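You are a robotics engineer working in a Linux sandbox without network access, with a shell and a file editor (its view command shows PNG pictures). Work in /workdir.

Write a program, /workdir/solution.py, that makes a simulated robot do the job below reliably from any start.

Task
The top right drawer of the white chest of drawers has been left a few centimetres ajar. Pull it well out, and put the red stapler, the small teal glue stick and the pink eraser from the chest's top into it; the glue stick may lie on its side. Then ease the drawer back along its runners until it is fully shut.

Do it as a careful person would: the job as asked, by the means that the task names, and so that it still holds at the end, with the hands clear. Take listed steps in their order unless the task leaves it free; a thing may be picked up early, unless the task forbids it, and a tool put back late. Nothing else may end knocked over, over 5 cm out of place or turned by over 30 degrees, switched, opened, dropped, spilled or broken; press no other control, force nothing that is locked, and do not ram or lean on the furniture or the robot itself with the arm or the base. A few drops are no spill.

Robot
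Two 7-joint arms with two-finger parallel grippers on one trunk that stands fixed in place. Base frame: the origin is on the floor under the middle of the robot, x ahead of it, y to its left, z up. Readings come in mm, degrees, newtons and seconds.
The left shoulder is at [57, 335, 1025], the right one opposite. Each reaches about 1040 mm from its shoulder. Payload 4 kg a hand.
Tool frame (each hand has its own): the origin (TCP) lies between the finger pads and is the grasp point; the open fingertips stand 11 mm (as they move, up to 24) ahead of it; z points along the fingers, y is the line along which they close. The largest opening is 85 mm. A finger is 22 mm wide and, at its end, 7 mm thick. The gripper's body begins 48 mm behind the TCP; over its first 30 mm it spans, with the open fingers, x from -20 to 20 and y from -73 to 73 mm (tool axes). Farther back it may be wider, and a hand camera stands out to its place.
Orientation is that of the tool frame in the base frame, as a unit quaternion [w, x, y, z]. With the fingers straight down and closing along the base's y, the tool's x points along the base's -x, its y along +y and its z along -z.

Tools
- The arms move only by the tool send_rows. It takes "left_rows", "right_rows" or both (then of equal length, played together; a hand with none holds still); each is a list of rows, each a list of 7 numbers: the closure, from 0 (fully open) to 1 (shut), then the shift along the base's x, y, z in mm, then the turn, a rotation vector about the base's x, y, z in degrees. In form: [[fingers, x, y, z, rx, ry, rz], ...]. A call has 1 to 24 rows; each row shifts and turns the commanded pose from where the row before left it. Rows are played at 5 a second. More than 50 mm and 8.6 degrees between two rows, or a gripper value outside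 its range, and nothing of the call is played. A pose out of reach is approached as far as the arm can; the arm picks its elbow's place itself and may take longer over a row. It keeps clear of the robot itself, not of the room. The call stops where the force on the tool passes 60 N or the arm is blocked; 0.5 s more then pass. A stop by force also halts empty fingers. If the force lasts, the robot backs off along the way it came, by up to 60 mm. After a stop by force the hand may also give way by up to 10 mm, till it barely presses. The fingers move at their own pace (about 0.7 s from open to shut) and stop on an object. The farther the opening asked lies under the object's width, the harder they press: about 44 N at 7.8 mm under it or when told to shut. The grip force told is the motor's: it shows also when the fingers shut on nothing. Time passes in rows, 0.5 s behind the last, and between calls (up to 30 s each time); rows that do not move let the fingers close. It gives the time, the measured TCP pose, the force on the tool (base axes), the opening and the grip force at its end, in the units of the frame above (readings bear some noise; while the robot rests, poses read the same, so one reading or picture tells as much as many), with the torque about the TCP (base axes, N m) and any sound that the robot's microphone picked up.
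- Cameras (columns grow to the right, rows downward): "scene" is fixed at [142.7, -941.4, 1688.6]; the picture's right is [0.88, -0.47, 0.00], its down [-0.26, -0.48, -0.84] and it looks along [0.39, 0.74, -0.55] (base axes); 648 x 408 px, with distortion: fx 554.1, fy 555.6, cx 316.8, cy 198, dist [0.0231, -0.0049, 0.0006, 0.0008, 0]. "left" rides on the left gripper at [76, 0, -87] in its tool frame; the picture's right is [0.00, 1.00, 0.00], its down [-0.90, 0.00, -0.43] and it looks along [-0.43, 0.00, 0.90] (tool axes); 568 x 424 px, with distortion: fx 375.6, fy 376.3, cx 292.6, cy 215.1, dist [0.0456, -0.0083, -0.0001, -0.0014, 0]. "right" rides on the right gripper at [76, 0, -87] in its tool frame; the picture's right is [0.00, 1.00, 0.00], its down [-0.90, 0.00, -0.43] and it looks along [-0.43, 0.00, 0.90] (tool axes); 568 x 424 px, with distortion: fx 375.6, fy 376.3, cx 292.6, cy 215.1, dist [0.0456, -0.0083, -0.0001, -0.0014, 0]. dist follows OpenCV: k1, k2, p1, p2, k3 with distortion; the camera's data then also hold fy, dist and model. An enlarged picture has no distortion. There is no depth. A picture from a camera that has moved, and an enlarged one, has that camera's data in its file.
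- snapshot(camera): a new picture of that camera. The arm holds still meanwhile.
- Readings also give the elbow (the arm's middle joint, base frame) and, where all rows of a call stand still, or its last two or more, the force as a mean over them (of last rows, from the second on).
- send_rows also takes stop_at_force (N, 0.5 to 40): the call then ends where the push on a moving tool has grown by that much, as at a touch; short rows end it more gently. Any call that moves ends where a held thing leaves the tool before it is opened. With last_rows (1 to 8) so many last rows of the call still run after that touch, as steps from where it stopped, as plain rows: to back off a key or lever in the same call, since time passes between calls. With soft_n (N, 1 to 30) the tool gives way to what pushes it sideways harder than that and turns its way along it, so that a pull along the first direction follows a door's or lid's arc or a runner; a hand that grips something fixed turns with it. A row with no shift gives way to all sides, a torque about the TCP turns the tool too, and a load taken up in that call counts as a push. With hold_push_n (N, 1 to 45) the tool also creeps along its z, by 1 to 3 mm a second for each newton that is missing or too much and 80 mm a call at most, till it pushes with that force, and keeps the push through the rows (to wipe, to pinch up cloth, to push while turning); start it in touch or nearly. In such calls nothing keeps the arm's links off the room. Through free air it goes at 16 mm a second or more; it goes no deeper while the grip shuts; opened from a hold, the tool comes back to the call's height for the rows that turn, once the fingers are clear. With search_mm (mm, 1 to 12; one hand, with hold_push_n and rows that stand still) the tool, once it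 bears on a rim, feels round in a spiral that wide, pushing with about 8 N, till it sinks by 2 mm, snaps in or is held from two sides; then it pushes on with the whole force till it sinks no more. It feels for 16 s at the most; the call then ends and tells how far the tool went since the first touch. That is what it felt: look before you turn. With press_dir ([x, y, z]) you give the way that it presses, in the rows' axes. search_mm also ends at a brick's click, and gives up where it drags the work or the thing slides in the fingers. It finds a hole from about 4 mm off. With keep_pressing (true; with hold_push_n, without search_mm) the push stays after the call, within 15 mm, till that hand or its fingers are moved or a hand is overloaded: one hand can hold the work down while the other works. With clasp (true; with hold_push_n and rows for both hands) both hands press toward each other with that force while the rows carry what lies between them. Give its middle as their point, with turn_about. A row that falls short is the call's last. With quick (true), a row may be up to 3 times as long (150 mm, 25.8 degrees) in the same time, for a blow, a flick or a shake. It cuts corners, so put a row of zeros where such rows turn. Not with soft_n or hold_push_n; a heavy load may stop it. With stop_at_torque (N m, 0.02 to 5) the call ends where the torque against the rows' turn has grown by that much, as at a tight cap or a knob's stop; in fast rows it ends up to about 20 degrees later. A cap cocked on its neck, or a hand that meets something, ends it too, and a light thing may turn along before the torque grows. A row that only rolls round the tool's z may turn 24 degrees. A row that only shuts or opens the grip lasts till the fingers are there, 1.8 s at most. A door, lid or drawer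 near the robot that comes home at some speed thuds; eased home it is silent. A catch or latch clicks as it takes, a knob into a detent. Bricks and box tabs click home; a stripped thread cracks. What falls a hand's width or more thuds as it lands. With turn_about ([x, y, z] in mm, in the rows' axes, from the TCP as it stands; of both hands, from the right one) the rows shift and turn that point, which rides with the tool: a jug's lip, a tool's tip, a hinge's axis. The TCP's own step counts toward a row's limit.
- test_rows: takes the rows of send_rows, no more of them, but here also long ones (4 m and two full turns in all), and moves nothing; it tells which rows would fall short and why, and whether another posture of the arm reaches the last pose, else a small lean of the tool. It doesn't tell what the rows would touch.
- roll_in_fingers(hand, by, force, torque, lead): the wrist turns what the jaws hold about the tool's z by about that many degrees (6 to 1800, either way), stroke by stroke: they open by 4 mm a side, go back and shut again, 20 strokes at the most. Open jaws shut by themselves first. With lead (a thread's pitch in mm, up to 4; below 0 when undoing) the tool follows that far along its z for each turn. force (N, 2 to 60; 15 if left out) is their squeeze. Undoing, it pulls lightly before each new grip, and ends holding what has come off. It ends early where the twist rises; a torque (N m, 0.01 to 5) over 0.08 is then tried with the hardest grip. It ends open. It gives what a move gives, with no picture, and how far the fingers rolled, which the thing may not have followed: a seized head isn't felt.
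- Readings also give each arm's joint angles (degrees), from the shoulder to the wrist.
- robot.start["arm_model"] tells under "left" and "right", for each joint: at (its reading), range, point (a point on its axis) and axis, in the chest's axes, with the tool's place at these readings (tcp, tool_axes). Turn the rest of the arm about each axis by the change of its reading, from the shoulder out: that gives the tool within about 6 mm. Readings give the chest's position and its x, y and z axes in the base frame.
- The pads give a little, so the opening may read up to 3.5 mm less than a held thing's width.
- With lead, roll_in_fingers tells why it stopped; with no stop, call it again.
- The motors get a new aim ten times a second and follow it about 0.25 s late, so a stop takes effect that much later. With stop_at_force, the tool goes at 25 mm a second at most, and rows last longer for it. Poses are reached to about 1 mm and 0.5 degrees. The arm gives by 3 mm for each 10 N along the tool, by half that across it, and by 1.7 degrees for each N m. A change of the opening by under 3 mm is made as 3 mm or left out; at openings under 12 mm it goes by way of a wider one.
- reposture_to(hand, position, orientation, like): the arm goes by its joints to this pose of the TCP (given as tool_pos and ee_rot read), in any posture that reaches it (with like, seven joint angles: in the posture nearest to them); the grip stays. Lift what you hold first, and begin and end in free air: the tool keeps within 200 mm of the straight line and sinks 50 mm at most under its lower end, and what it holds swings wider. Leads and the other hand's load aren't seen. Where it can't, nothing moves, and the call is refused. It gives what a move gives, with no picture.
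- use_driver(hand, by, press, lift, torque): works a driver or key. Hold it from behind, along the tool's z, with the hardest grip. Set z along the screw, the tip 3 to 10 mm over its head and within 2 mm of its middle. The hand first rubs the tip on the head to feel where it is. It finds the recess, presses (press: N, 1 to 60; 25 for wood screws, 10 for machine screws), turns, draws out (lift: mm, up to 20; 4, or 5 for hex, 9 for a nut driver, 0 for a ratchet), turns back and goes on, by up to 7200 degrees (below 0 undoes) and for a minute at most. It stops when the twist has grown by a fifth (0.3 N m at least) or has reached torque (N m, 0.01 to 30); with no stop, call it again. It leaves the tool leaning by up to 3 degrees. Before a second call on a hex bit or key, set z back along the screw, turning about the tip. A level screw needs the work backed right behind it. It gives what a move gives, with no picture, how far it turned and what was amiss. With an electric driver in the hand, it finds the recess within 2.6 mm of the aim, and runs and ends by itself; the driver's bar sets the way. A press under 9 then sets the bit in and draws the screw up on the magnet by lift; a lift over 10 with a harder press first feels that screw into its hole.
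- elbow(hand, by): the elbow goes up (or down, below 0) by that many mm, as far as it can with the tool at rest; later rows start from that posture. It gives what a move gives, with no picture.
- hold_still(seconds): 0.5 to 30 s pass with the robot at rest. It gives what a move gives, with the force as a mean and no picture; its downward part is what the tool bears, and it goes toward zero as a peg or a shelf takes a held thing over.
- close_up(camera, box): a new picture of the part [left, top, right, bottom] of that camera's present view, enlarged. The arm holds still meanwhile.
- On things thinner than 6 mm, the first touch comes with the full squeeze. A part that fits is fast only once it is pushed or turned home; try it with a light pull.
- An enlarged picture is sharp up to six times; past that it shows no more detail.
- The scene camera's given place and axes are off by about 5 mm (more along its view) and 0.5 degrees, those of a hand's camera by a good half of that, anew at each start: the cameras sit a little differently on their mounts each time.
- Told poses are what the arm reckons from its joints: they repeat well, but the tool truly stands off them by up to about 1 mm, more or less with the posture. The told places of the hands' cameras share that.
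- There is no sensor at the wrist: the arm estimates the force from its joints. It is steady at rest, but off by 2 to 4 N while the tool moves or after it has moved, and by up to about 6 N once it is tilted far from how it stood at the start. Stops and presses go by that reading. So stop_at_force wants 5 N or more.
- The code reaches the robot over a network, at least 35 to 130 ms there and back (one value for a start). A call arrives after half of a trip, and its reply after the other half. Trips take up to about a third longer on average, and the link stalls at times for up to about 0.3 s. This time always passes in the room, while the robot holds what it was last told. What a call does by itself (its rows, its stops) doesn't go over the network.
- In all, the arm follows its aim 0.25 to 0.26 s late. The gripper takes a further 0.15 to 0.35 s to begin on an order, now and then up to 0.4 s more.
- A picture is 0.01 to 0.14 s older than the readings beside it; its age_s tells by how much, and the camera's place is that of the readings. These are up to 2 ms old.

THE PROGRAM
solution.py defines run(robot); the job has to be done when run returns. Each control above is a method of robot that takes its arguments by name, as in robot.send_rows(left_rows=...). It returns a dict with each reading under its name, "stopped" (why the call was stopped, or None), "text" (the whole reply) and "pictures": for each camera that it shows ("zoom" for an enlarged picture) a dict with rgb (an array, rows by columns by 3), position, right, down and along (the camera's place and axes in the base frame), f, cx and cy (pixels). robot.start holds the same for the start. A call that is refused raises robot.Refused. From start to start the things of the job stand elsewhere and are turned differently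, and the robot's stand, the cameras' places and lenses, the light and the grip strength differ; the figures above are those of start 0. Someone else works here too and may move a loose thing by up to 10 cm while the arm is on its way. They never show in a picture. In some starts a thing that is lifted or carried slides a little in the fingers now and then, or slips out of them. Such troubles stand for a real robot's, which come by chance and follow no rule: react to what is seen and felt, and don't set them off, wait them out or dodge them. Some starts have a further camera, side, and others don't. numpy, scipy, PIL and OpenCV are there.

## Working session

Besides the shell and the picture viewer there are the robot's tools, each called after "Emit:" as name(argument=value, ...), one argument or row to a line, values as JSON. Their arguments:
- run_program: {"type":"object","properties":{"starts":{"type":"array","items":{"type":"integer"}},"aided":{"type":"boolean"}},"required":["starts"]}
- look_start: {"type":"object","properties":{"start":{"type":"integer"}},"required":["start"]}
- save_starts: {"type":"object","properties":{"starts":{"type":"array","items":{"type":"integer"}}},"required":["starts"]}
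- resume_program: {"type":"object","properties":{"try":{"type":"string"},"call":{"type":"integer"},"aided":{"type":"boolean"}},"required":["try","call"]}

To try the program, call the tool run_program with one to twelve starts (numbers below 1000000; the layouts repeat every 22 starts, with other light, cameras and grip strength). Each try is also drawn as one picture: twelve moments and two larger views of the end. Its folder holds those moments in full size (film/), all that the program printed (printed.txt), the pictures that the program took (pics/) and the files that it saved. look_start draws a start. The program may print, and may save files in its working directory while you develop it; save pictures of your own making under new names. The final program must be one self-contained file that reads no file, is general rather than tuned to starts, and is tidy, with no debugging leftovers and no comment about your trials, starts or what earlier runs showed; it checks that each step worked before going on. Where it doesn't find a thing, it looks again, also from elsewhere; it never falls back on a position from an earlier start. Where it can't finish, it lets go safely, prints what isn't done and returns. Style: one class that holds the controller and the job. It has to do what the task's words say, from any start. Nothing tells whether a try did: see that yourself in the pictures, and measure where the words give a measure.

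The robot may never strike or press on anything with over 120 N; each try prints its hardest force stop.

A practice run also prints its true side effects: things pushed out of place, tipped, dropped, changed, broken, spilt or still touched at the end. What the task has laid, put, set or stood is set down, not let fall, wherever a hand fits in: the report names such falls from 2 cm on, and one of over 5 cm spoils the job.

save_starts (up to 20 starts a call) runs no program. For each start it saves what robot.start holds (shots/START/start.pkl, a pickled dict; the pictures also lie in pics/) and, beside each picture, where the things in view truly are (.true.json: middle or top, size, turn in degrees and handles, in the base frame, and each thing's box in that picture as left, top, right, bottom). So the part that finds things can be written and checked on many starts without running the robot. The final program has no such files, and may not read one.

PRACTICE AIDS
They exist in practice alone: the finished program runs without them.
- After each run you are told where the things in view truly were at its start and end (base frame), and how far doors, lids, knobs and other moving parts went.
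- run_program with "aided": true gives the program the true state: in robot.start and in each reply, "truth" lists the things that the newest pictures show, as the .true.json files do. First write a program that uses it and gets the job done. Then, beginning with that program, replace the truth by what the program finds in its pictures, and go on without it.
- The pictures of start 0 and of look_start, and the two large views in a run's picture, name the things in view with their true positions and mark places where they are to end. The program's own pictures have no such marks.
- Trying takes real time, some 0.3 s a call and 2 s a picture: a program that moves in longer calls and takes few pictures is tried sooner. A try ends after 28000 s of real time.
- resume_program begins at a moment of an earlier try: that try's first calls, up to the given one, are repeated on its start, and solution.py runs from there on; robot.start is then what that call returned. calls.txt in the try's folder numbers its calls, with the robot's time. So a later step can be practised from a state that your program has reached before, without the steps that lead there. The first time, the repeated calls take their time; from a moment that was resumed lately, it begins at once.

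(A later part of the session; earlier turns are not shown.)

```bash
cd /workdir/dev; ls -la . src; cat build.sh; cat src/1head.py
```

```text
.:
total 7356
drwxr-xr-x 3 agent agent    4096 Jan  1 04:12 .
drwxr-xr-x 8 agent agent    4096 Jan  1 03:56 ..
-rw-r--r-- 1 agent agent     741 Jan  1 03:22 a1.py
-rw-r--r-- 1 agent agent    1659 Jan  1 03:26 a2.py
-rw-r--r-- 1 agent agent     913 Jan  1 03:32 a3.py
-rw-r--r-- 1 agent agent     706 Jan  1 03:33 a4.py
-rw-r--r-- 1 agent agent    1260 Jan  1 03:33 a5.py
-rw-r--r-- 1 agent agent     894 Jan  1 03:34 a6.py
-rw-r--r-- 1 agent agent    1272 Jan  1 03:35 a7.py
-rw-r--r-- 1 agent agent    1985 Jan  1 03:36 a8.py
-rw-r--r-- 1 agent agent     952 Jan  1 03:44 a9.py
-rw-r--r-- 1 agent agent     655 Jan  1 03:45 b1.py
-rw-r--r-- 1 agent agent     734 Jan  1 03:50 b2.py
-rwxr-xr-x 1 agent agent     144 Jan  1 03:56 build.sh
-rw-r--r-- 1 agent agent    1123 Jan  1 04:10 c1.py
-rw-r--r-- 1 agent agent    2265 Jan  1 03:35 calib.pkl
-rw-r--r-- 1 agent agent    1361 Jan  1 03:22 common.py
-rw-r--r-- 1 agent agent    2150 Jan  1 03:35 edge.py
-rw-r--r-- 1 agent agent    3851 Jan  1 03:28 explib.py
-rw-r--r-- 1 agent agent    1158 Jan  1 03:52 fake.py
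-rw-r--r-- 1 agent agent     705 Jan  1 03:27 kin.py
-rw-r--r-- 1 agent agent 3600516 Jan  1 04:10 m1.png
-rw-r--r-- 1 agent agent 3732306 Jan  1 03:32 m2.png
-rw-r--r-- 1 agent agent   51690 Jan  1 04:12 main.py
-rw-r--r-- 1 agent agent     727 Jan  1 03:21 mont.py
-rw-r--r-- 1 agent agent    5048 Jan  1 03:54 o1.txt
-rw-r--r-- 1 agent agent     465 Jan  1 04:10 o2.txt
drwxr-xr-x 2 agent agent    4096 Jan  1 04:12 src
-rw-r--r-- 1 agent agent     646 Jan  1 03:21 summ.py
-rw-r--r-- 1 agent agent    1305 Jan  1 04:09 t1.py
-rw-r--r-- 1 agent agent    1272 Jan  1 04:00 t2.py
-rw-r--r-- 1 agent agent     277 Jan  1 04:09 t3.py
-rw-r--r-- 1 agent agent    3550 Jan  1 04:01 tail_aided.py
-rw-r--r-- 1 agent agent     657 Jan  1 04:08 tail_probe.py
-rw-r--r-- 1 agent agent     835 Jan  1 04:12 v0.py
-rw-r--r-- 1 agent agent     587 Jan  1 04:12 v1.py

src:
total 72
drwxr-xr-x 2 agent agent  4096 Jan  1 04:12 .
drwxr-xr-x 3 agent agent  4096 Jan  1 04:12 ..
-rw-r--r-- 1 agent agent  5102 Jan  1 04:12 1head.py
-rw-r--r-- 1 agent agent  5315 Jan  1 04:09 2arm.py
-rw-r--r-- 1 agent agent 21350 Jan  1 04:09 3plan.py
-rw-r--r-- 1 agent agent 13419 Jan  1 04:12 4see.py
-rw-r--r-- 1 agent agent  6504 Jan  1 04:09 6job.py
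#!/bin/bash
cd /workdir/dev; cat src/[0-9]*.py > main.py; cat main.py $1 > ../solution.py; python -m py_compile ../solution.py && wc -l main.py
"""Open the top right drawer, put the stapler, glue stick and eraser into it, and ease it shut.

Lengths are in mm, angles in degrees. A pose is a pair (position, rotation matrix) in the base
frame. The chest's frame has its origin on the floor under the middle of the shut drawer's handle,
u to the right, v into the chest and z up.
"""
import itertools
from types import SimpleNamespace as Record

import cv2
import numpy as np
from scipy.optimize import least_squares
from scipy.spatial.transform import Rotation

HANDS = ("left", "right")
WANTED = ("stapler", "glue stick", "eraser")
UP = np.array([0.0, 0.0, 1.0])
OPEN = 85.0
STANDBY = np.array([-12.0, -22.0, 0.0, 92.0, 0.0, 50.0, 0.0])
# High postures with the elbow up, swung inward and swung outward.
HOVERS = np.array([[0, 6, 0, 70, 0, 68, 0], [55, 17, 80, 70, -30, 72, 20], [-55, 17, -80, 70, 30, 72, -20]], float)
CAMERA_PLACE = np.array([76.7, 0.0, -87.4])
CAMERA_AXES = np.array([[0, 1, 0], [-0.9023, 0, -0.4311], [-0.4311, 0, 0.9023]])

# The chest, in its own frame.
TOP, FLOOR, BAR = 900.0, 730.0, 786.5
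LEFT, RIGHT, FRONT, BACK = -745.0, 255.0, 28.0, 478.0
FACE, PANEL, INSIDE = 38.5, 243.0, 199.5


def turn(axis, angle):
    """The rotation matrix for an angle about the x, y or z axis."""
    return Rotation.from_euler(axis, angle, degrees=True).as_matrix()


def aim(tilt, heading):
    """The tool leaning by tilt from straight down toward heading, its camera on that side."""
    return turn("z", heading) @ turn("y", -tilt) @ np.diag([1.0, -1.0, -1.0])


def block(x0, x1, y0, y1, z0, z1):
    """The corners of a box."""
    return np.array(list(itertools.product((x0, x1), (y0, y1), (z0, z1))), float)


def drum(radius, z0, z1, top_radius=None):
    """Points on the two rims of an upright cylinder or cone."""
    ring = np.linspace(0, 2 * np.pi, 16, endpoint=False)
    return np.array([[r * np.cos(a), r * np.sin(a), z] for a in ring
                     for r, z in ((radius, z0), (top_radius or radius, z1))])


def cover():
    """The outline of the stapler's red cover; its hinge is at +x."""
    sections = ((-69, 11, 52, 60), (-60, 17, 49, 63), (-40, 18, 46, 64), (0, 18, 41, 60),
                (60, 17, 33, 48), (70, 12, 33, 43))
    return np.array([[x, side * y, z] for x, half, low, high in sections for side in (1, -1)
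                     for y, z in ((half, low), (half, high - 4), (half - 6, high))], float)


def rest(paint, boxes, grips=(), circular=False):
    """One way in which a thing can rest, in a frame on the surface under its middle.

    paint: the outline of its coloured part; boxes: the room that it takes; grips: (place along x,
    height, width, heading of the tool); circular: its turn about the vertical does not matter.
    """
    return Record(paint=paint, boxes=boxes, grips=grips, circular=circular)


COLOURS = {"stapler": "red", "glue stick": "teal", "eraser": "pink",
           "hole punch": "dark", "glue bottle": "purple", "brushes": "ochre"}
RESTS = {
    "stapler": [
        rest(cover(), [(-75, 10, -19, 19, 0, 64), (0, 75, -19, 19, 0, 57)],
             [(s * x, 46 - 0.12 * s * x, 35.5, 90 + 90 * s) for x in (0, 15, 30, 45) for s in (1, -1)]),
    ] + [
        rest((cover() - [0, 0, 30]) @ turn("x", 90 * s).T + [0, 0, 19], [(-75, 75, -32, 32, 0, 38)],
             [(45, 20, 50, 180), (45, 20, 50, 0)]) for s in (1, -1)
    ],
    "glue stick": [
        rest(drum(12.5, 60, 97), [(-12.5, 12.5, -12.5, 12.5, 0, 97)], [(0, 74, 25, 0)], circular=True),
        rest(drum(12.5, 11.5, 48.5) @ turn("y", 90).T + [0, 0, 12.5], [(-49, 49, -12.5, 12.5, 0, 25)],
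             [(0, 12, 25, 0), (0, 12, 25, 180), (-20, 12, 25, 0), (20, 12, 25, 180)]),
    ],
    "eraser": [
        rest(block(-22.5, 22.5, -y, y, 0, z), [(-22.5, 22.5, -y, y, 0, z)],
             [(0, 6, 2 * y, 0), (0, 6, 2 * y, 180), (0, 6, 45, 90), (0, 6, 45, 270)])
        for y, z in ((10, 12), (6, 20))
    ],
    "hole punch": [rest(np.r_[block(-57, 57, -52, 52, 0, 15), block(-54, 54, -45, 30, 15, 65)],
                        [(-60, 60, -56, 56, 0, 80)])],
    "glue bottle": [rest(drum(13, 135, 175, 3), [(-35, 35, -35, 35, 0, 135), (-18, 18, -18, 18, 0, 178)],
                         circular=True)],
    "brushes": [rest(drum(32, 215, 239), [(-40, 40, -40, 40, 0, 155), (-58, 58, -58, 58, 130, 245)],
                     circular=True)],
}


class DrawerJob:
    """Finds the chest and the things on it, plans the arms' paths and does the job."""

    def __init__(self, robot):
        self.robot = robot
        self.now = robot.start
        self.closure = {hand: 0.0 for hand in HANDS}
        self.arms = {hand: self.read_arm(hand) for hand in HANDS}
        self.mounts = {camera: np.zeros(6) for camera in robot.start["pictures"]}
        self.origin, self.yaw, self.axes = np.zeros(3), 0.0, np.eye(3)
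        self.drawn = 0.0
        self.things = {}
        self.laid = set()

    def to_base(self, points):
        return np.asarray(points, float) @ self.axes.T + self.origin

    def to_chest(self, points):
        return (np.asarray(points, float) - self.origin) @ self.axes
```

```bash
cd /workdir/dev; cat src/2arm.py src/3plan.py
```

```text
    # ---- The arms ----

    def read_arm(self, hand):
        model, start = self.robot.start["arm_model"][hand], self.robot.start
        axes, trunk = np.array(start["chest axes"]), np.array(start["chest position"])
        points = np.array(model["point"]) @ axes + trunk
        pivots = np.array(model["axis"]) @ axes
        limits = np.array(model["range"], float)
        limits[3, 0] = 12.0  # An arm that is almost straight follows its rows badly.
        return Record(at=np.array(model["at"]), limits=limits, points=points, shoulder=points[1],
                      pivots=pivots / np.linalg.norm(pivots, axis=1)[:, None],
                      tcp=np.array(model["tcp"]) @ axes + trunk,
                      tool=(np.array(model["tool_axes"]) @ axes).T)

    def forward(self, hand, joints):
        """The tool's position and rotation, and each joint's point and axis."""
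        arm, rotation, shift = self.arms[hand], np.eye(3), np.zeros(3)
        points, pivots = [], []
        for point, pivot, angle in zip(arm.points, arm.pivots, np.radians(joints - arm.at)):
            points.append(rotation @ point + shift)
            pivots.append(rotation @ pivot)
            rotation = rotation @ cv2.Rodrigues(pivot * angle)[0]
            shift = points[-1] - rotation @ point
        return rotation @ arm.tcp + shift, rotation @ arm.tool, np.array(points), np.array(pivots)

    def joints(self, hand):
        return np.array(self.now[hand + "_joint angles"], float)

    def pose(self, hand):
        w, x, y, z = self.now[hand + "_ee_rot"]
        return np.array(self.now[hand + "_tool_pos"], float), Rotation.from_quat([x, y, z, w]).as_matrix()

    @staticmethod
    def steps(start, end, shift_limit, turn_limit):
        """Splits a straight move into equal steps: their number, shift and rotation vector."""
        shift = end[0] - start[0]
        swing = Rotation.from_matrix(end[1] @ start[1].T).as_rotvec(degrees=True)
        count = int(max(np.linalg.norm(shift) / shift_limit, np.linalg.norm(swing) / turn_limit)) + 1
        return count, shift / count, swing / count

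    def send(self, hand, rows, **options):
        """Plays rows of shift and turn with the present closure; tells whether all were played."""
        rows = [[self.closure[hand], *map(float, row)] for row in rows]
        for first in range(0, len(rows), 24):
            self.now = self.robot.send_rows(**{hand + "_rows": rows[first:first + 24]}, **options)
            if self.now["stopped"]:
                return False
        return True

    def move(self, hand, path, pace=40.0, slack=8.0, **options):
        """Moves straight from pose to pose; tells whether the tool arrived."""
        for goal in path:
            count, shift, swing = self.steps(self.pose(hand), goal, pace, min(8.0, pace / 4))
            if not self.send(hand, [[*shift, *swing]] * count, **options):
                return False
            if np.linalg.norm(self.pose(hand)[0] - goal[0]) > slack:
                return False
        return True

    def set_opening(self, hand, opening):
        """Drives the fingers to an opening and gives the one that they reach."""
        self.closure[hand] = float(np.clip(1 - opening / OPEN, 0, 1))
        self.send(hand, [np.zeros(6)])
        return self.now[hand + "_width"]

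    def reposture(self, hand, joints):
        """Takes the arm by its joints to one of its postures high above the furniture."""
        position, rotation = self.forward(hand, joints)[:2]
        x, y, z, w = Rotation.from_matrix(rotation).as_quat().tolist()
        self.now = self.robot.reposture_to(hand=hand, position=position.tolist(), orientation=[w, x, y, z],
                                           like=joints.tolist())

    def facing(self, hand, posture, point):
        """A high posture, swung about the shoulder toward a point."""
        arm = self.arms[hand]
        x, y, _ = point - arm.shoulder
        swing = np.clip(np.degrees(np.arctan2(y, x)), -65, 65) * np.sign(arm.pivots[0, 2])
        return posture + swing * np.eye(7)[0]

    def hover(self, hand, posture, pose):
        """A high posture made to face a pose, with the wrist already turned for it."""
        joints = self.facing(hand, posture, pose[0] - 150 * pose[1][:, 2])
        _, rotation, _, pivots = self.forward(hand, joints)
        left = rotation.T @ pose[1]
        spin = np.degrees(np.arctan2(left[1, 0] - left[0, 1], left[0, 0] + left[1, 1]))
        joints[6] = np.clip(joints[6] + spin * np.sign(pivots[6] @ rotation[:, 2]), -150, 150)
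        return joints

    def descend(self, hand, route, opening):
        """Goes from standby down a planned route; tells whether the tool arrived."""
        self.set_opening(hand, opening)
        self.reposture(hand, route.first)
        return self.move(hand, route.path)

    def withdraw(self, hand):
        """Takes the empty hand up and back to standby."""
        for _ in range(3):
            if self.pose(hand)[0][2] < 1220:
                opening = self.now[hand + "_width"]
                self.move(hand, self.route_up(hand, self.joints(hand), opening, self.solids(hand, self.drawn)).path)
        if self.pose(hand)[0][2] < 1220:
            raise RuntimeError(f"the {hand} arm cannot withdraw")
        self.reposture(hand, STANDBY)

    # ---- Room for the arms ----

    @staticmethod
    def solid(box, origin, yaw, weight=1.0, circular=False):
        """An upright box or cylinder. Gaps to it count weight times their size."""
        low, high = np.array(box[0::2], float), np.array(box[1::2], float)
        half = (high - low) / 2
        radius = half[0] if circular else 0.0
        return [*(origin + turn("z", yaw) @ (low + half)), half[0] - radius, half[1] - radius, half[2],
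                radius, np.radians(yaw), weight]

    def thing_solids(self, thing, weight):
        return [self.solid(box, thing.position, thing.yaw, weight, thing.rest.circular)
                for box in thing.rest.boxes]

    def robot_solids(self):
        """The robot's stand: its plate and head, its pole and the arms' feet."""
        boxes = (-90, 160, -460, 460, 700, 740), (-110, 55, -95, 95, 1450, 1650)
        posts = (-92, -28, -32, 32, 740, 1500), (8, 112, 278, 382, 740, 1080), (8, 112, -382, -278, 740, 1080)
        return [self.solid(box, np.zeros(3), 0, circular=box in posts) for box in boxes + posts]

    def solids(self, hand, drawn, without=None):
        """All that this arm must keep clear of, with the drawer drawn out that far."""
        face = FACE - drawn
        boxes = [((LEFT, RIGHT, FRONT - 4, BACK, TOP - 22, TOP), 8), ((LEFT, RIGHT, FACE, BACK, 0, 870), 2),
                 ((LEFT, RIGHT, -8, FACE, 0, 620), 1), ((-580, -400, -8, FACE, 775, 798), 1),
                 ((-2000, LEFT - 40, 0, BACK, 0, 1200), 1), ((-2000, 700, 490, 700, 0, 2500), 0.8),
                 ((470, 700, -2000, 700, 0, 2500), 0.6),
                 ((-PANEL, PANEL, face, face + 18, 693, 877), 3),
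                 ((-INSIDE, INSIDE, face + 18, face + 30, 715, 850), 1.5),
                 ((-INSIDE, INSIDE, face + 18, FACE + 50, 715, FLOOR), 8)]
        for u in (1, -1):
            boxes += [((205.5 * u - 6, 205.5 * u + 6, face + 18, FACE + 50, 715, 850), 1.5),
                      ((64 * u - 5, 64 * u + 5, -drawn - 6, face, BAR - 6, BAR + 6), 2)]
        rows = [self.solid(box, self.origin, self.yaw, weight) for box, weight in boxes] + self.robot_solids()
        for name, thing in self.things.items():
            if name != without and (thing.position[2] == TOP or drawn == self.drawn):
                rows += self.thing_solids(thing, 1.0)
        for x, y, z, radius in self.body(HANDS[hand == "left"])[::2]:
            size = max(radius, 30) + 15
            rows.append([x, y, z, 0, 0, size, size, 0, 0.7])
        return rows

    @staticmethod
    def fingertip(opening):
        """How far the fingertips stand ahead of the TCP."""
        return 24 - 13 * (opening / OPEN) ** 2.6

    def hand_spheres(self, opening):
        """The hand and the wrist as spheres (x, y, z, radius) in the tool frame."""
        y, tip = opening / 2, self.fingertip(opening)
        quarter = [(7, y + 3.5, tip - 3.5, 3.5), (6.5, y + 4.5, tip - 14, 4.5), (5, y + 6, tip - 25, 6),
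                   (5, y + 7, tip - 36, 7), (10, y + 6, tip - 54, 10), (10, y / 2 + 6, -54, 11)]
        half = [(0, y + 21, tip - 53, 13), (0, y / 2 + 40, tip - 73, 14), (0, 55, -66 - opening / 4, 14),
                (0, 25, -85, 23), (58, 24, -153, 25)]
        middle = [(0, 0, -66, 22), (-38, 0, -104, 24), (83, 0, -100, 25), (55, 0, -112, 20)]
        middle += [(0, 0, z, 42) for z in (-122, -155, -190, -225)] + [(0, 0, -265, 47), (0, 0, -309, 54)]
        return np.array([(a * x, b * y, z, r) for x, y, z, r in quarter for a in (1, -1) for b in (1, -1)]
                        + [(x, b * y, z, r) for x, y, z, r in half for b in (1, -1)] + middle, float)

    @staticmethod
    def load_spheres(grasp):
        """The held thing as spheres in the tool frame, a little above its own underside."""
        spheres = []
        for box in grasp.thing.rest.boxes:
            low, high = np.array(box[0::2], float) + [0, 0, 4], np.array(box[1::2], float)
            radius = min(14.0, (high - low).min() / 2)
            spans = [np.linspace(a + radius, b - radius, int(np.ceil((b - a - 2 * radius) / 24)) + 1)
                     for a, b in zip(low, high)]
            spheres += [[*((np.array(centre) - grasp.spot) @ aim(grasp.tilt, grasp.axis)), radius]
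                        for centre in itertools.product(*spans)]
        return np.array(spheres)

    @staticmethod
    def carried(spheres, positions, rotations):
        """Spheres of the tool frame in the base frame, for each of many poses."""
        centres = spheres[:, :3] @ np.swapaxes(rotations, 1, 2) + positions[:, None]
        return np.dstack([centres, np.tile(spheres[:, 3], (len(centres), 1))])

    @staticmethod
    def arm_spheres(points):
        """The forearm and the upper arm's far half, from the joints' points."""
        shoulder, elbow, wrist = points[1], points[3], points[5]
        centres = [elbow + (wrist - elbow) * part for part in (0, 0.2, 0.4, 0.6, 0.8)]
        centres += [elbow + (shoulder - elbow) * part for part in (0.2, 0.4)]
        return np.c_[centres, np.full(len(centres), 60.0)]

    def body(self, hand):
        """The whole arm as it stands now, as spheres."""
        position, rotation = self.pose(hand)
        spheres = self.carried(self.hand_spheres(self.now[hand + "_width"]), position[None], rotation[None])
        return np.r_[spheres[0], self.arm_spheres(self.forward(hand, self.joints(hand))[2])]

    @staticmethod
    def clearance(spheres, solids):
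        """The least weighted gap between each set of spheres and the solids."""
        x, y, z, radius = np.moveaxis(spheres, -1, 0)
        low, high = (f(spheres[..., :3].reshape(-1, 3), axis=0) for f in (np.min, np.max))
        least = np.full(x.shape, 99.0)
        for cx, cy, cz, hx, hy, hz, rounding, yaw, weight in solids:
            reach = np.array([np.hypot(hx, hy) + rounding] * 2 + [hz]) + 120
            if np.any(low - reach > (cx, cy, cz)) or np.any(high + reach < (cx, cy, cz)):
                continue
            c, s = np.cos(yaw), np.sin(yaw)
            along, across = abs(c * (x - cx) + s * (y - cy)) - hx, abs(c * (y - cy) - s * (x - cx)) - hy
            side = np.hypot(np.maximum(along, 0), np.maximum(across, 0)) - rounding
            gap = np.hypot(np.maximum(side, 0), np.maximum(abs(z - cz) - hz, 0)) - radius
            least = np.minimum(least, gap * weight)
        return least.min(axis=-1)

    @staticmethod
    def risk(margin):
        """The cost of a margin: nothing from 30 on, and forbidding near 0."""
        return np.where(margin < 3, np.inf, np.maximum(30 - margin, 0) ** 2 / 60)

    def follow(self, hand, joints, path, spheres, solids):
        """Predicts the arm's way along a path: the joints at its end, and its least margin."""
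        position, rotation, points, pivots = self.forward(hand, joints)
        start, limits, margin, trace = (position, rotation), self.arms[hand].limits, 99.0, []
        for goal in path:
            count, shift, swing = self.steps(start, goal, 20.0, 5.0)
            for step in range(1, count + 1):
                target = start[0] + shift * step, cv2.Rodrigues(np.radians(swing * step))[0] @ start[1]
                for _ in range(2):
                    error = np.r_[target[0] - position, 300 * cv2.Rodrigues(target[1] @ rotation.T)[0][:, 0]]
                    slope = np.c_[np.cross(pivots, position - points), 300 * pivots]
                    joints = joints + np.degrees(slope @ np.linalg.solve(slope.T @ slope + 200 * np.eye(6), error))
                    position, rotation, points, pivots = self.forward(hand, joints)
                margin = min(margin, 3 * np.minimum(joints - limits[:, 0], limits[:, 1] - joints).min() - 6)
                if margin < -5 or np.linalg.norm(target[0] - position) > 6:
                    return joints, -99.0
                trace.append((position, rotation, self.arm_spheres(points)))
            start = goal
        positions, rotations, arms = map(np.array, zip(*trace))
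        spheres = np.concatenate([self.carried(spheres, positions, rotations), arms], axis=1)
        return joints, min(margin, self.clearance(spheres, solids).min())

    def wrist_distance(self, hand, positions, rotations):
        return np.linalg.norm(positions - 309.4 * rotations[..., 2] - self.arms[hand].shoulder, axis=-1)

    def raised(self, hand, pose, lift):
        """A pose shifted by lift, and drawn toward the shoulder where it would be out of reach."""
        position = pose[0] + lift
        inward = (self.arms[hand].shoulder - position) * [1, 1, 0]
        for _ in range(20):
            if self.wrist_distance(hand, position, pose[1]) > 700:
                position = position + 10 * inward / np.linalg.norm(inward)
        return position, pose[1]

    def route(self, hand, joints, low, goal, opening, solids):
        """The best of a few ways from these joints to a goal: straight, or over a point above the low end."""
        spheres, best = self.hand_spheres(opening), None
        for lift in (None, (0, 0, 70), (0, 0, 160), (0, 0, 260), (110, 0, 200), (-110, 0, 160)):
            path = [self.raised(hand, low, np.array(lift)), goal] if lift else [goal]
            last, margin = self.follow(hand, joints, path, spheres, solids)
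            if best is None or margin > best.margin + 1:
                best = Record(margin=margin, path=path, first=joints, last=last)
            if margin >= 30:
                break
        return best

    def route_down(self, hand, posture, goal, opening, solids):
        return self.route(hand, self.hover(hand, posture, goal), goal, goal, opening, solids)

    def route_up(self, hand, joints, opening, solids):
        low = self.forward(hand, joints)[:2]
        high = self.forward(hand, self.hover(hand, HOVERS[0], low))[:2]
        return self.route(hand, joints, low, high, opening, solids)

    def strain(self, hand, positions, rotations):
        """The cost of tool poses for this arm: far or near reach, sideways lean, a turned wrist."""
        distance = self.wrist_distance(hand, positions, rotations)
        outward = (positions - self.arms[hand].shoulder) * [1, 1, 0]
        outward /= np.linalg.norm(outward, axis=1)[:, None]
        sideways = np.cross(UP, outward)
        lean = np.sum(rotations[..., 2] * sideways, axis=1) ** 2
        lean += 4 * np.minimum(np.sum(rotations[..., 2] * outward, axis=1), 0) ** 2
        cost = (np.maximum(distance - 670, 0) / 30) ** 2 + (np.maximum(380 - distance, 0) / 50) ** 2
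        cost += 3 * lean + 0.25 * (1 + np.sum(rotations[..., 1] * sideways, axis=1)) ** 3
        return np.where((distance > 722) | (distance < 270), np.inf, cost)

    def rank(self, hand, poses, spheres, solids):
        """The cost of standing at each of many poses."""
        positions, rotations = map(np.array, zip(*poses))
        cost = self.strain(hand, positions, rotations)
        near = np.isfinite(cost)
        if near.any():
            cost[near] += self.risk(self.clearance(self.carried(spheres, positions[near], rotations[near]), solids))
        return cost

    # ---- Planning the drawer's moves ----

    def handle_pose(self, hold, drawn):
        """The tool on the handle, closing across the bar."""
        rotation = aim(hold.pitch, self.yaw + 90) @ turn("z", hold.spin) @ turn("y", hold.lean)
        return self.to_base((hold.u, -drawn, BAR)) - 4 * rotation[:, 2], rotation

    @staticmethod
    def backed(pose, back, up=0.0):
        return pose[0] - back * pose[1][:, 2] + up * UP, pose[1]

    def plan_slide(self, goals):
        """The best hold on the handle for sliding the drawer to one of the goals, the first preferred."""
        spheres, options = self.hand_spheres(34), []
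        for hand, goal in itertools.product(HANDS, goals):
            holds = [Record(hand=hand, goal=goal, u=u, pitch=pitch, spin=spin, lean=lean)
                     for u, pitch, spin, lean in itertools.product(
                         (0, -30, 30), (35, 45, 55, 70, 85), (90, -90), (0, 15, -15, 30, -30, 45, -45))]
            costs = sum(self.rank(hand, [self.handle_pose(hold, drawn) for hold in holds], spheres,
                                  self.solids(hand, drawn)) for drawn in (self.drawn, goal))
            options += [(cost + ((goal - goals[0]) / 14) ** 2 + (hold.lean / 30) ** 2 + abs(hold.u) / 60
                         + ((hold.pitch - 45) / 14) ** 2, hold)
                        for cost, hold in zip(costs, holds) if np.isfinite(cost)]
        best = Record(cost=np.inf)
        for (cost, hold), posture in itertools.product(sorted(options, key=lambda option: option[0])[:150], HOVERS):
            cost, hand = cost + (posture[0] != 0), hold.hand
            if cost >= best.cost:
                continue
            before, after = self.solids(hand, self.drawn), self.solids(hand, hold.goal)
            first, last = self.handle_pose(hold, self.drawn), self.handle_pose(hold, hold.goal)
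            route = self.route_down(hand, posture, self.backed(first, 70), 34, before)
            joints, take = self.follow(hand, route.last, [first], spheres, before)
            joints, slide = self.follow(hand, joints, [last], spheres, self.robot_solids())
            joints, leave = self.follow(hand, joints, [last, self.backed(last, 38)], spheres, after)
            margin = min(route.margin, take, slide, leave)
            if cost + self.risk(margin) < best.cost:
                cost += self.risk(min(margin, self.route_up(hand, joints, 34, after).margin))
                if cost < best.cost:
                    best = Record(cost=cost, hold=hold, route=route)
        return best if np.isfinite(best.cost) else None

    def free_travel(self):
        """How far the drawer can come out and stay clear of the robot's stand, the farthest first."""
        def margin(drawn):
            front = [[*self.to_base((u, FACE - drawn, 735)), 1] for u in np.linspace(-PANEL, PANEL, 25)]
            front += [[*self.to_base((u, -drawn, BAR)), 6] for u in (-85, 0, 85)]
            return self.clearance(np.array(front), self.robot_solids())

        return [drawn for drawn in range(305, 180, -20) if margin(drawn) > 22][:4]

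    # ---- Planning a thing's way ----

    def grasp_pose(self, grasp):
        thing = grasp.thing
        return (thing.position + turn("z", thing.yaw) @ grasp.spot,
                aim(grasp.tilt, thing.yaw + grasp.axis + grasp.skew))

    def laid_at(self, grasp, pose):
        """The held thing as it stands when the tool is at a pose. Closing takes the skew out."""
        yaw = np.degrees(np.arctan2(pose[1][0, 1], -pose[1][1, 1])) - grasp.axis
        return Record(name=grasp.thing.name, rest=grasp.thing.rest, yaw=yaw,
                      position=pose[0] - turn("z", yaw) @ grasp.spot)

    def grasps(self, thing):
        """The grasps on a thing that have room, with their costs, the best first."""
        circular, options = thing.rest.circular, []
        skews = range(0, 360, 15) if circular else (0, 8, -8, 16, -16, 24, -24, 32, -32)
        for hand, room in itertools.product(HANDS, (24, 44)):
            solids = self.solids(hand, self.drawn, thing.name) + self.thing_solids(thing, 2.0)
            for x, height, width, axis in thing.rest.grips:
                opening, grasps = min(width + room, OPEN), []
                for tilt, skew in itertools.product((0, 12, 24, 36, 45, 54, 62, 70, 78), skews):
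                    lowest = self.fingertip(width) * np.cos(np.radians(tilt)) + 9.5 * np.sin(np.radians(tilt))
                    grasps.append(Record(hand=hand, thing=thing, spot=np.array([x, 0, max(height, lowest + 2.5)]),
                                         width=width, opening=opening, axis=axis, tilt=tilt, skew=skew))
                costs = self.rank(hand, [self.grasp_pose(g) for g in grasps], self.hand_spheres(opening), solids)
                options += [(cost + (x / 40) ** 2 + ((g.tilt - 15) / 40) ** 2 + (axis % 180 != 0)
                             + (0 if circular else (g.skew / 10) ** 2), g)
                            for cost, g in zip(costs, grasps) if np.isfinite(cost)]
        return sorted(options, key=lambda option: option[0])

    def places(self, grasp, level):
        """Poses for setting the held thing down in the drawer or on the top, with their costs."""
        hand, front = grasp.hand, FACE + 30 - self.drawn
        if level == FLOOR:
            spots = itertools.product(np.linspace(-160, 160, 9), np.linspace(front + 35, FRONT - 40, 5))
        else:
            spots = itertools.product(np.linspace(-560, 160, 13), (120, 165, 210))
        poses = [(self.to_base((u, v, level + grasp.spot[2])), aim(grasp.tilt, self.yaw + heading))
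                 for u, v in spots for heading in range(-45, 181, 15)]
        solids, load = self.solids(hand, self.drawn, grasp.thing.name), self.load_spheres(grasp)
        spheres = np.r_[self.hand_spheres(grasp.width + 20), load]
        costs = self.rank(hand, poses, spheres, solids)
        costs += self.rank(hand, [self.backed(pose, 0, 90) for pose in poses], spheres, solids) / 2
        start, options = self.grasp_pose(grasp), []
        for cost, pose in zip(costs, poses):
            if np.isfinite(cost):
                cost += np.linalg.norm(pose[0] - start[0]) / 400 + (1 - pose[1][:, 1] @ start[1][:, 1]) / 2
                if level == TOP:
                    cost += (np.linalg.norm((pose[0] - self.arms[hand].shoulder)[:2]) - 540) ** 2 / 4000
                options.append((cost, pose))
        return sorted(options, key=lambda option: option[0])

    def carries(self, start, end):
        """Paths from a grasp to a place, low ones first, that stay over the top and the open drawer."""
        (u0, v0, z0), (u1, v1, z1) = self.to_chest(start[0]), self.to_chest(end[0])
        gates = [None]
        if v0 > FRONT > v1 and max(abs(u0 + (u1 - u0) * (v0 - v) / (v0 - v1)) for v in (FRONT, min(v0, 90))) > 160:
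            gates = [(np.clip(u0, -130, 130), v) for v in (130, 80)]
        for height, gate in itertools.product((35, 90, 130, 210), gates):
            z = max(z0, z1) + height
            path = [(start[0] + (z - z0) * UP, start[1]), (end[0] + (z - z1) * UP, end[1])]
            if gate:
                swing = Rotation.from_matrix(end[1] @ start[1].T).as_rotvec()
                path.insert(1, (self.to_base((*gate, z)), cv2.Rodrigues(swing / 2)[0] @ start[1]))
            yield height / 50, path

    def check_take(self, grasp, joints):
        """The joints and the margin for going from before a thing to the grasp on it."""
        solids = self.solids(grasp.hand, self.drawn, grasp.thing.name) + self.thing_solids(grasp.thing, 2.0)
        return self.follow(grasp.hand, joints, [self.grasp_pose(grasp)], self.hand_spheres(grasp.opening), solids)

    def plan_carry(self, grasp, joints, level, budget=np.inf):
        """The best way from a grasp to a place on that level, and away from the thing again."""
        hand, best = grasp.hand, None
        solids = self.solids(hand, self.drawn, grasp.thing.name)
        spheres = np.r_[self.hand_spheres(grasp.width), self.load_spheres(grasp)]
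        for place_cost, place in self.places(grasp, level)[:8]:
            for path_cost, path in self.carries(self.grasp_pose(grasp), place):
                if place_cost + path_cost >= budget:
                    break
                end, margin = self.follow(hand, joints, path + [place], spheres, solids)
                if place_cost + path_cost + self.risk(margin) >= budget:
                    continue
                around = solids + self.thing_solids(self.laid_at(grasp, place), 3.0)
                for back in (0, 40, 90):
                    away = self.backed(place, back, 100 - back / 2)
                    leave = self.follow(hand, end, [away], self.hand_spheres(grasp.width + 20), around)[1]
                    cost = place_cost + path_cost + self.risk(min(margin, leave))
                    if cost < budget:
                        best, budget = Record(cost=cost, path=path, place=place, away=away), cost
        return best

    def plan_transfer(self, thing, level, budget=np.inf):
        """The best grasp on a thing for bringing it to the drawer's floor or to an easier place on the top."""
        best, tried = None, []
        for cost, grasp in self.grasps(thing):
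            if cost + 1.5 >= budget or len(tried) >= 40:
                break
            hand, kind = grasp.hand, (grasp.hand, grasp.tilt, grasp.axis)
            if tried.count(kind) >= 4:
                continue
            tried.append(kind)
            before = self.backed(self.grasp_pose(grasp), 65, 55)
            solids = self.solids(hand, self.drawn)
            for posture in HOVERS:
                route = self.route_down(hand, posture, before, grasp.opening, solids)
                joints, take = self.check_take(grasp, route.last)
                so_far = cost + (posture[0] != 0) + self.risk(min(route.margin, take))
                carry = self.plan_carry(grasp, joints, level, budget - so_far) if so_far + 1.5 < budget else None
                if carry:
                    budget = so_far + carry.cost
                    best = Record(cost=budget, grasp=grasp, route=route, level=level)
                if np.isfinite(so_far) and route.margin > 25:
                    break
        return best
```

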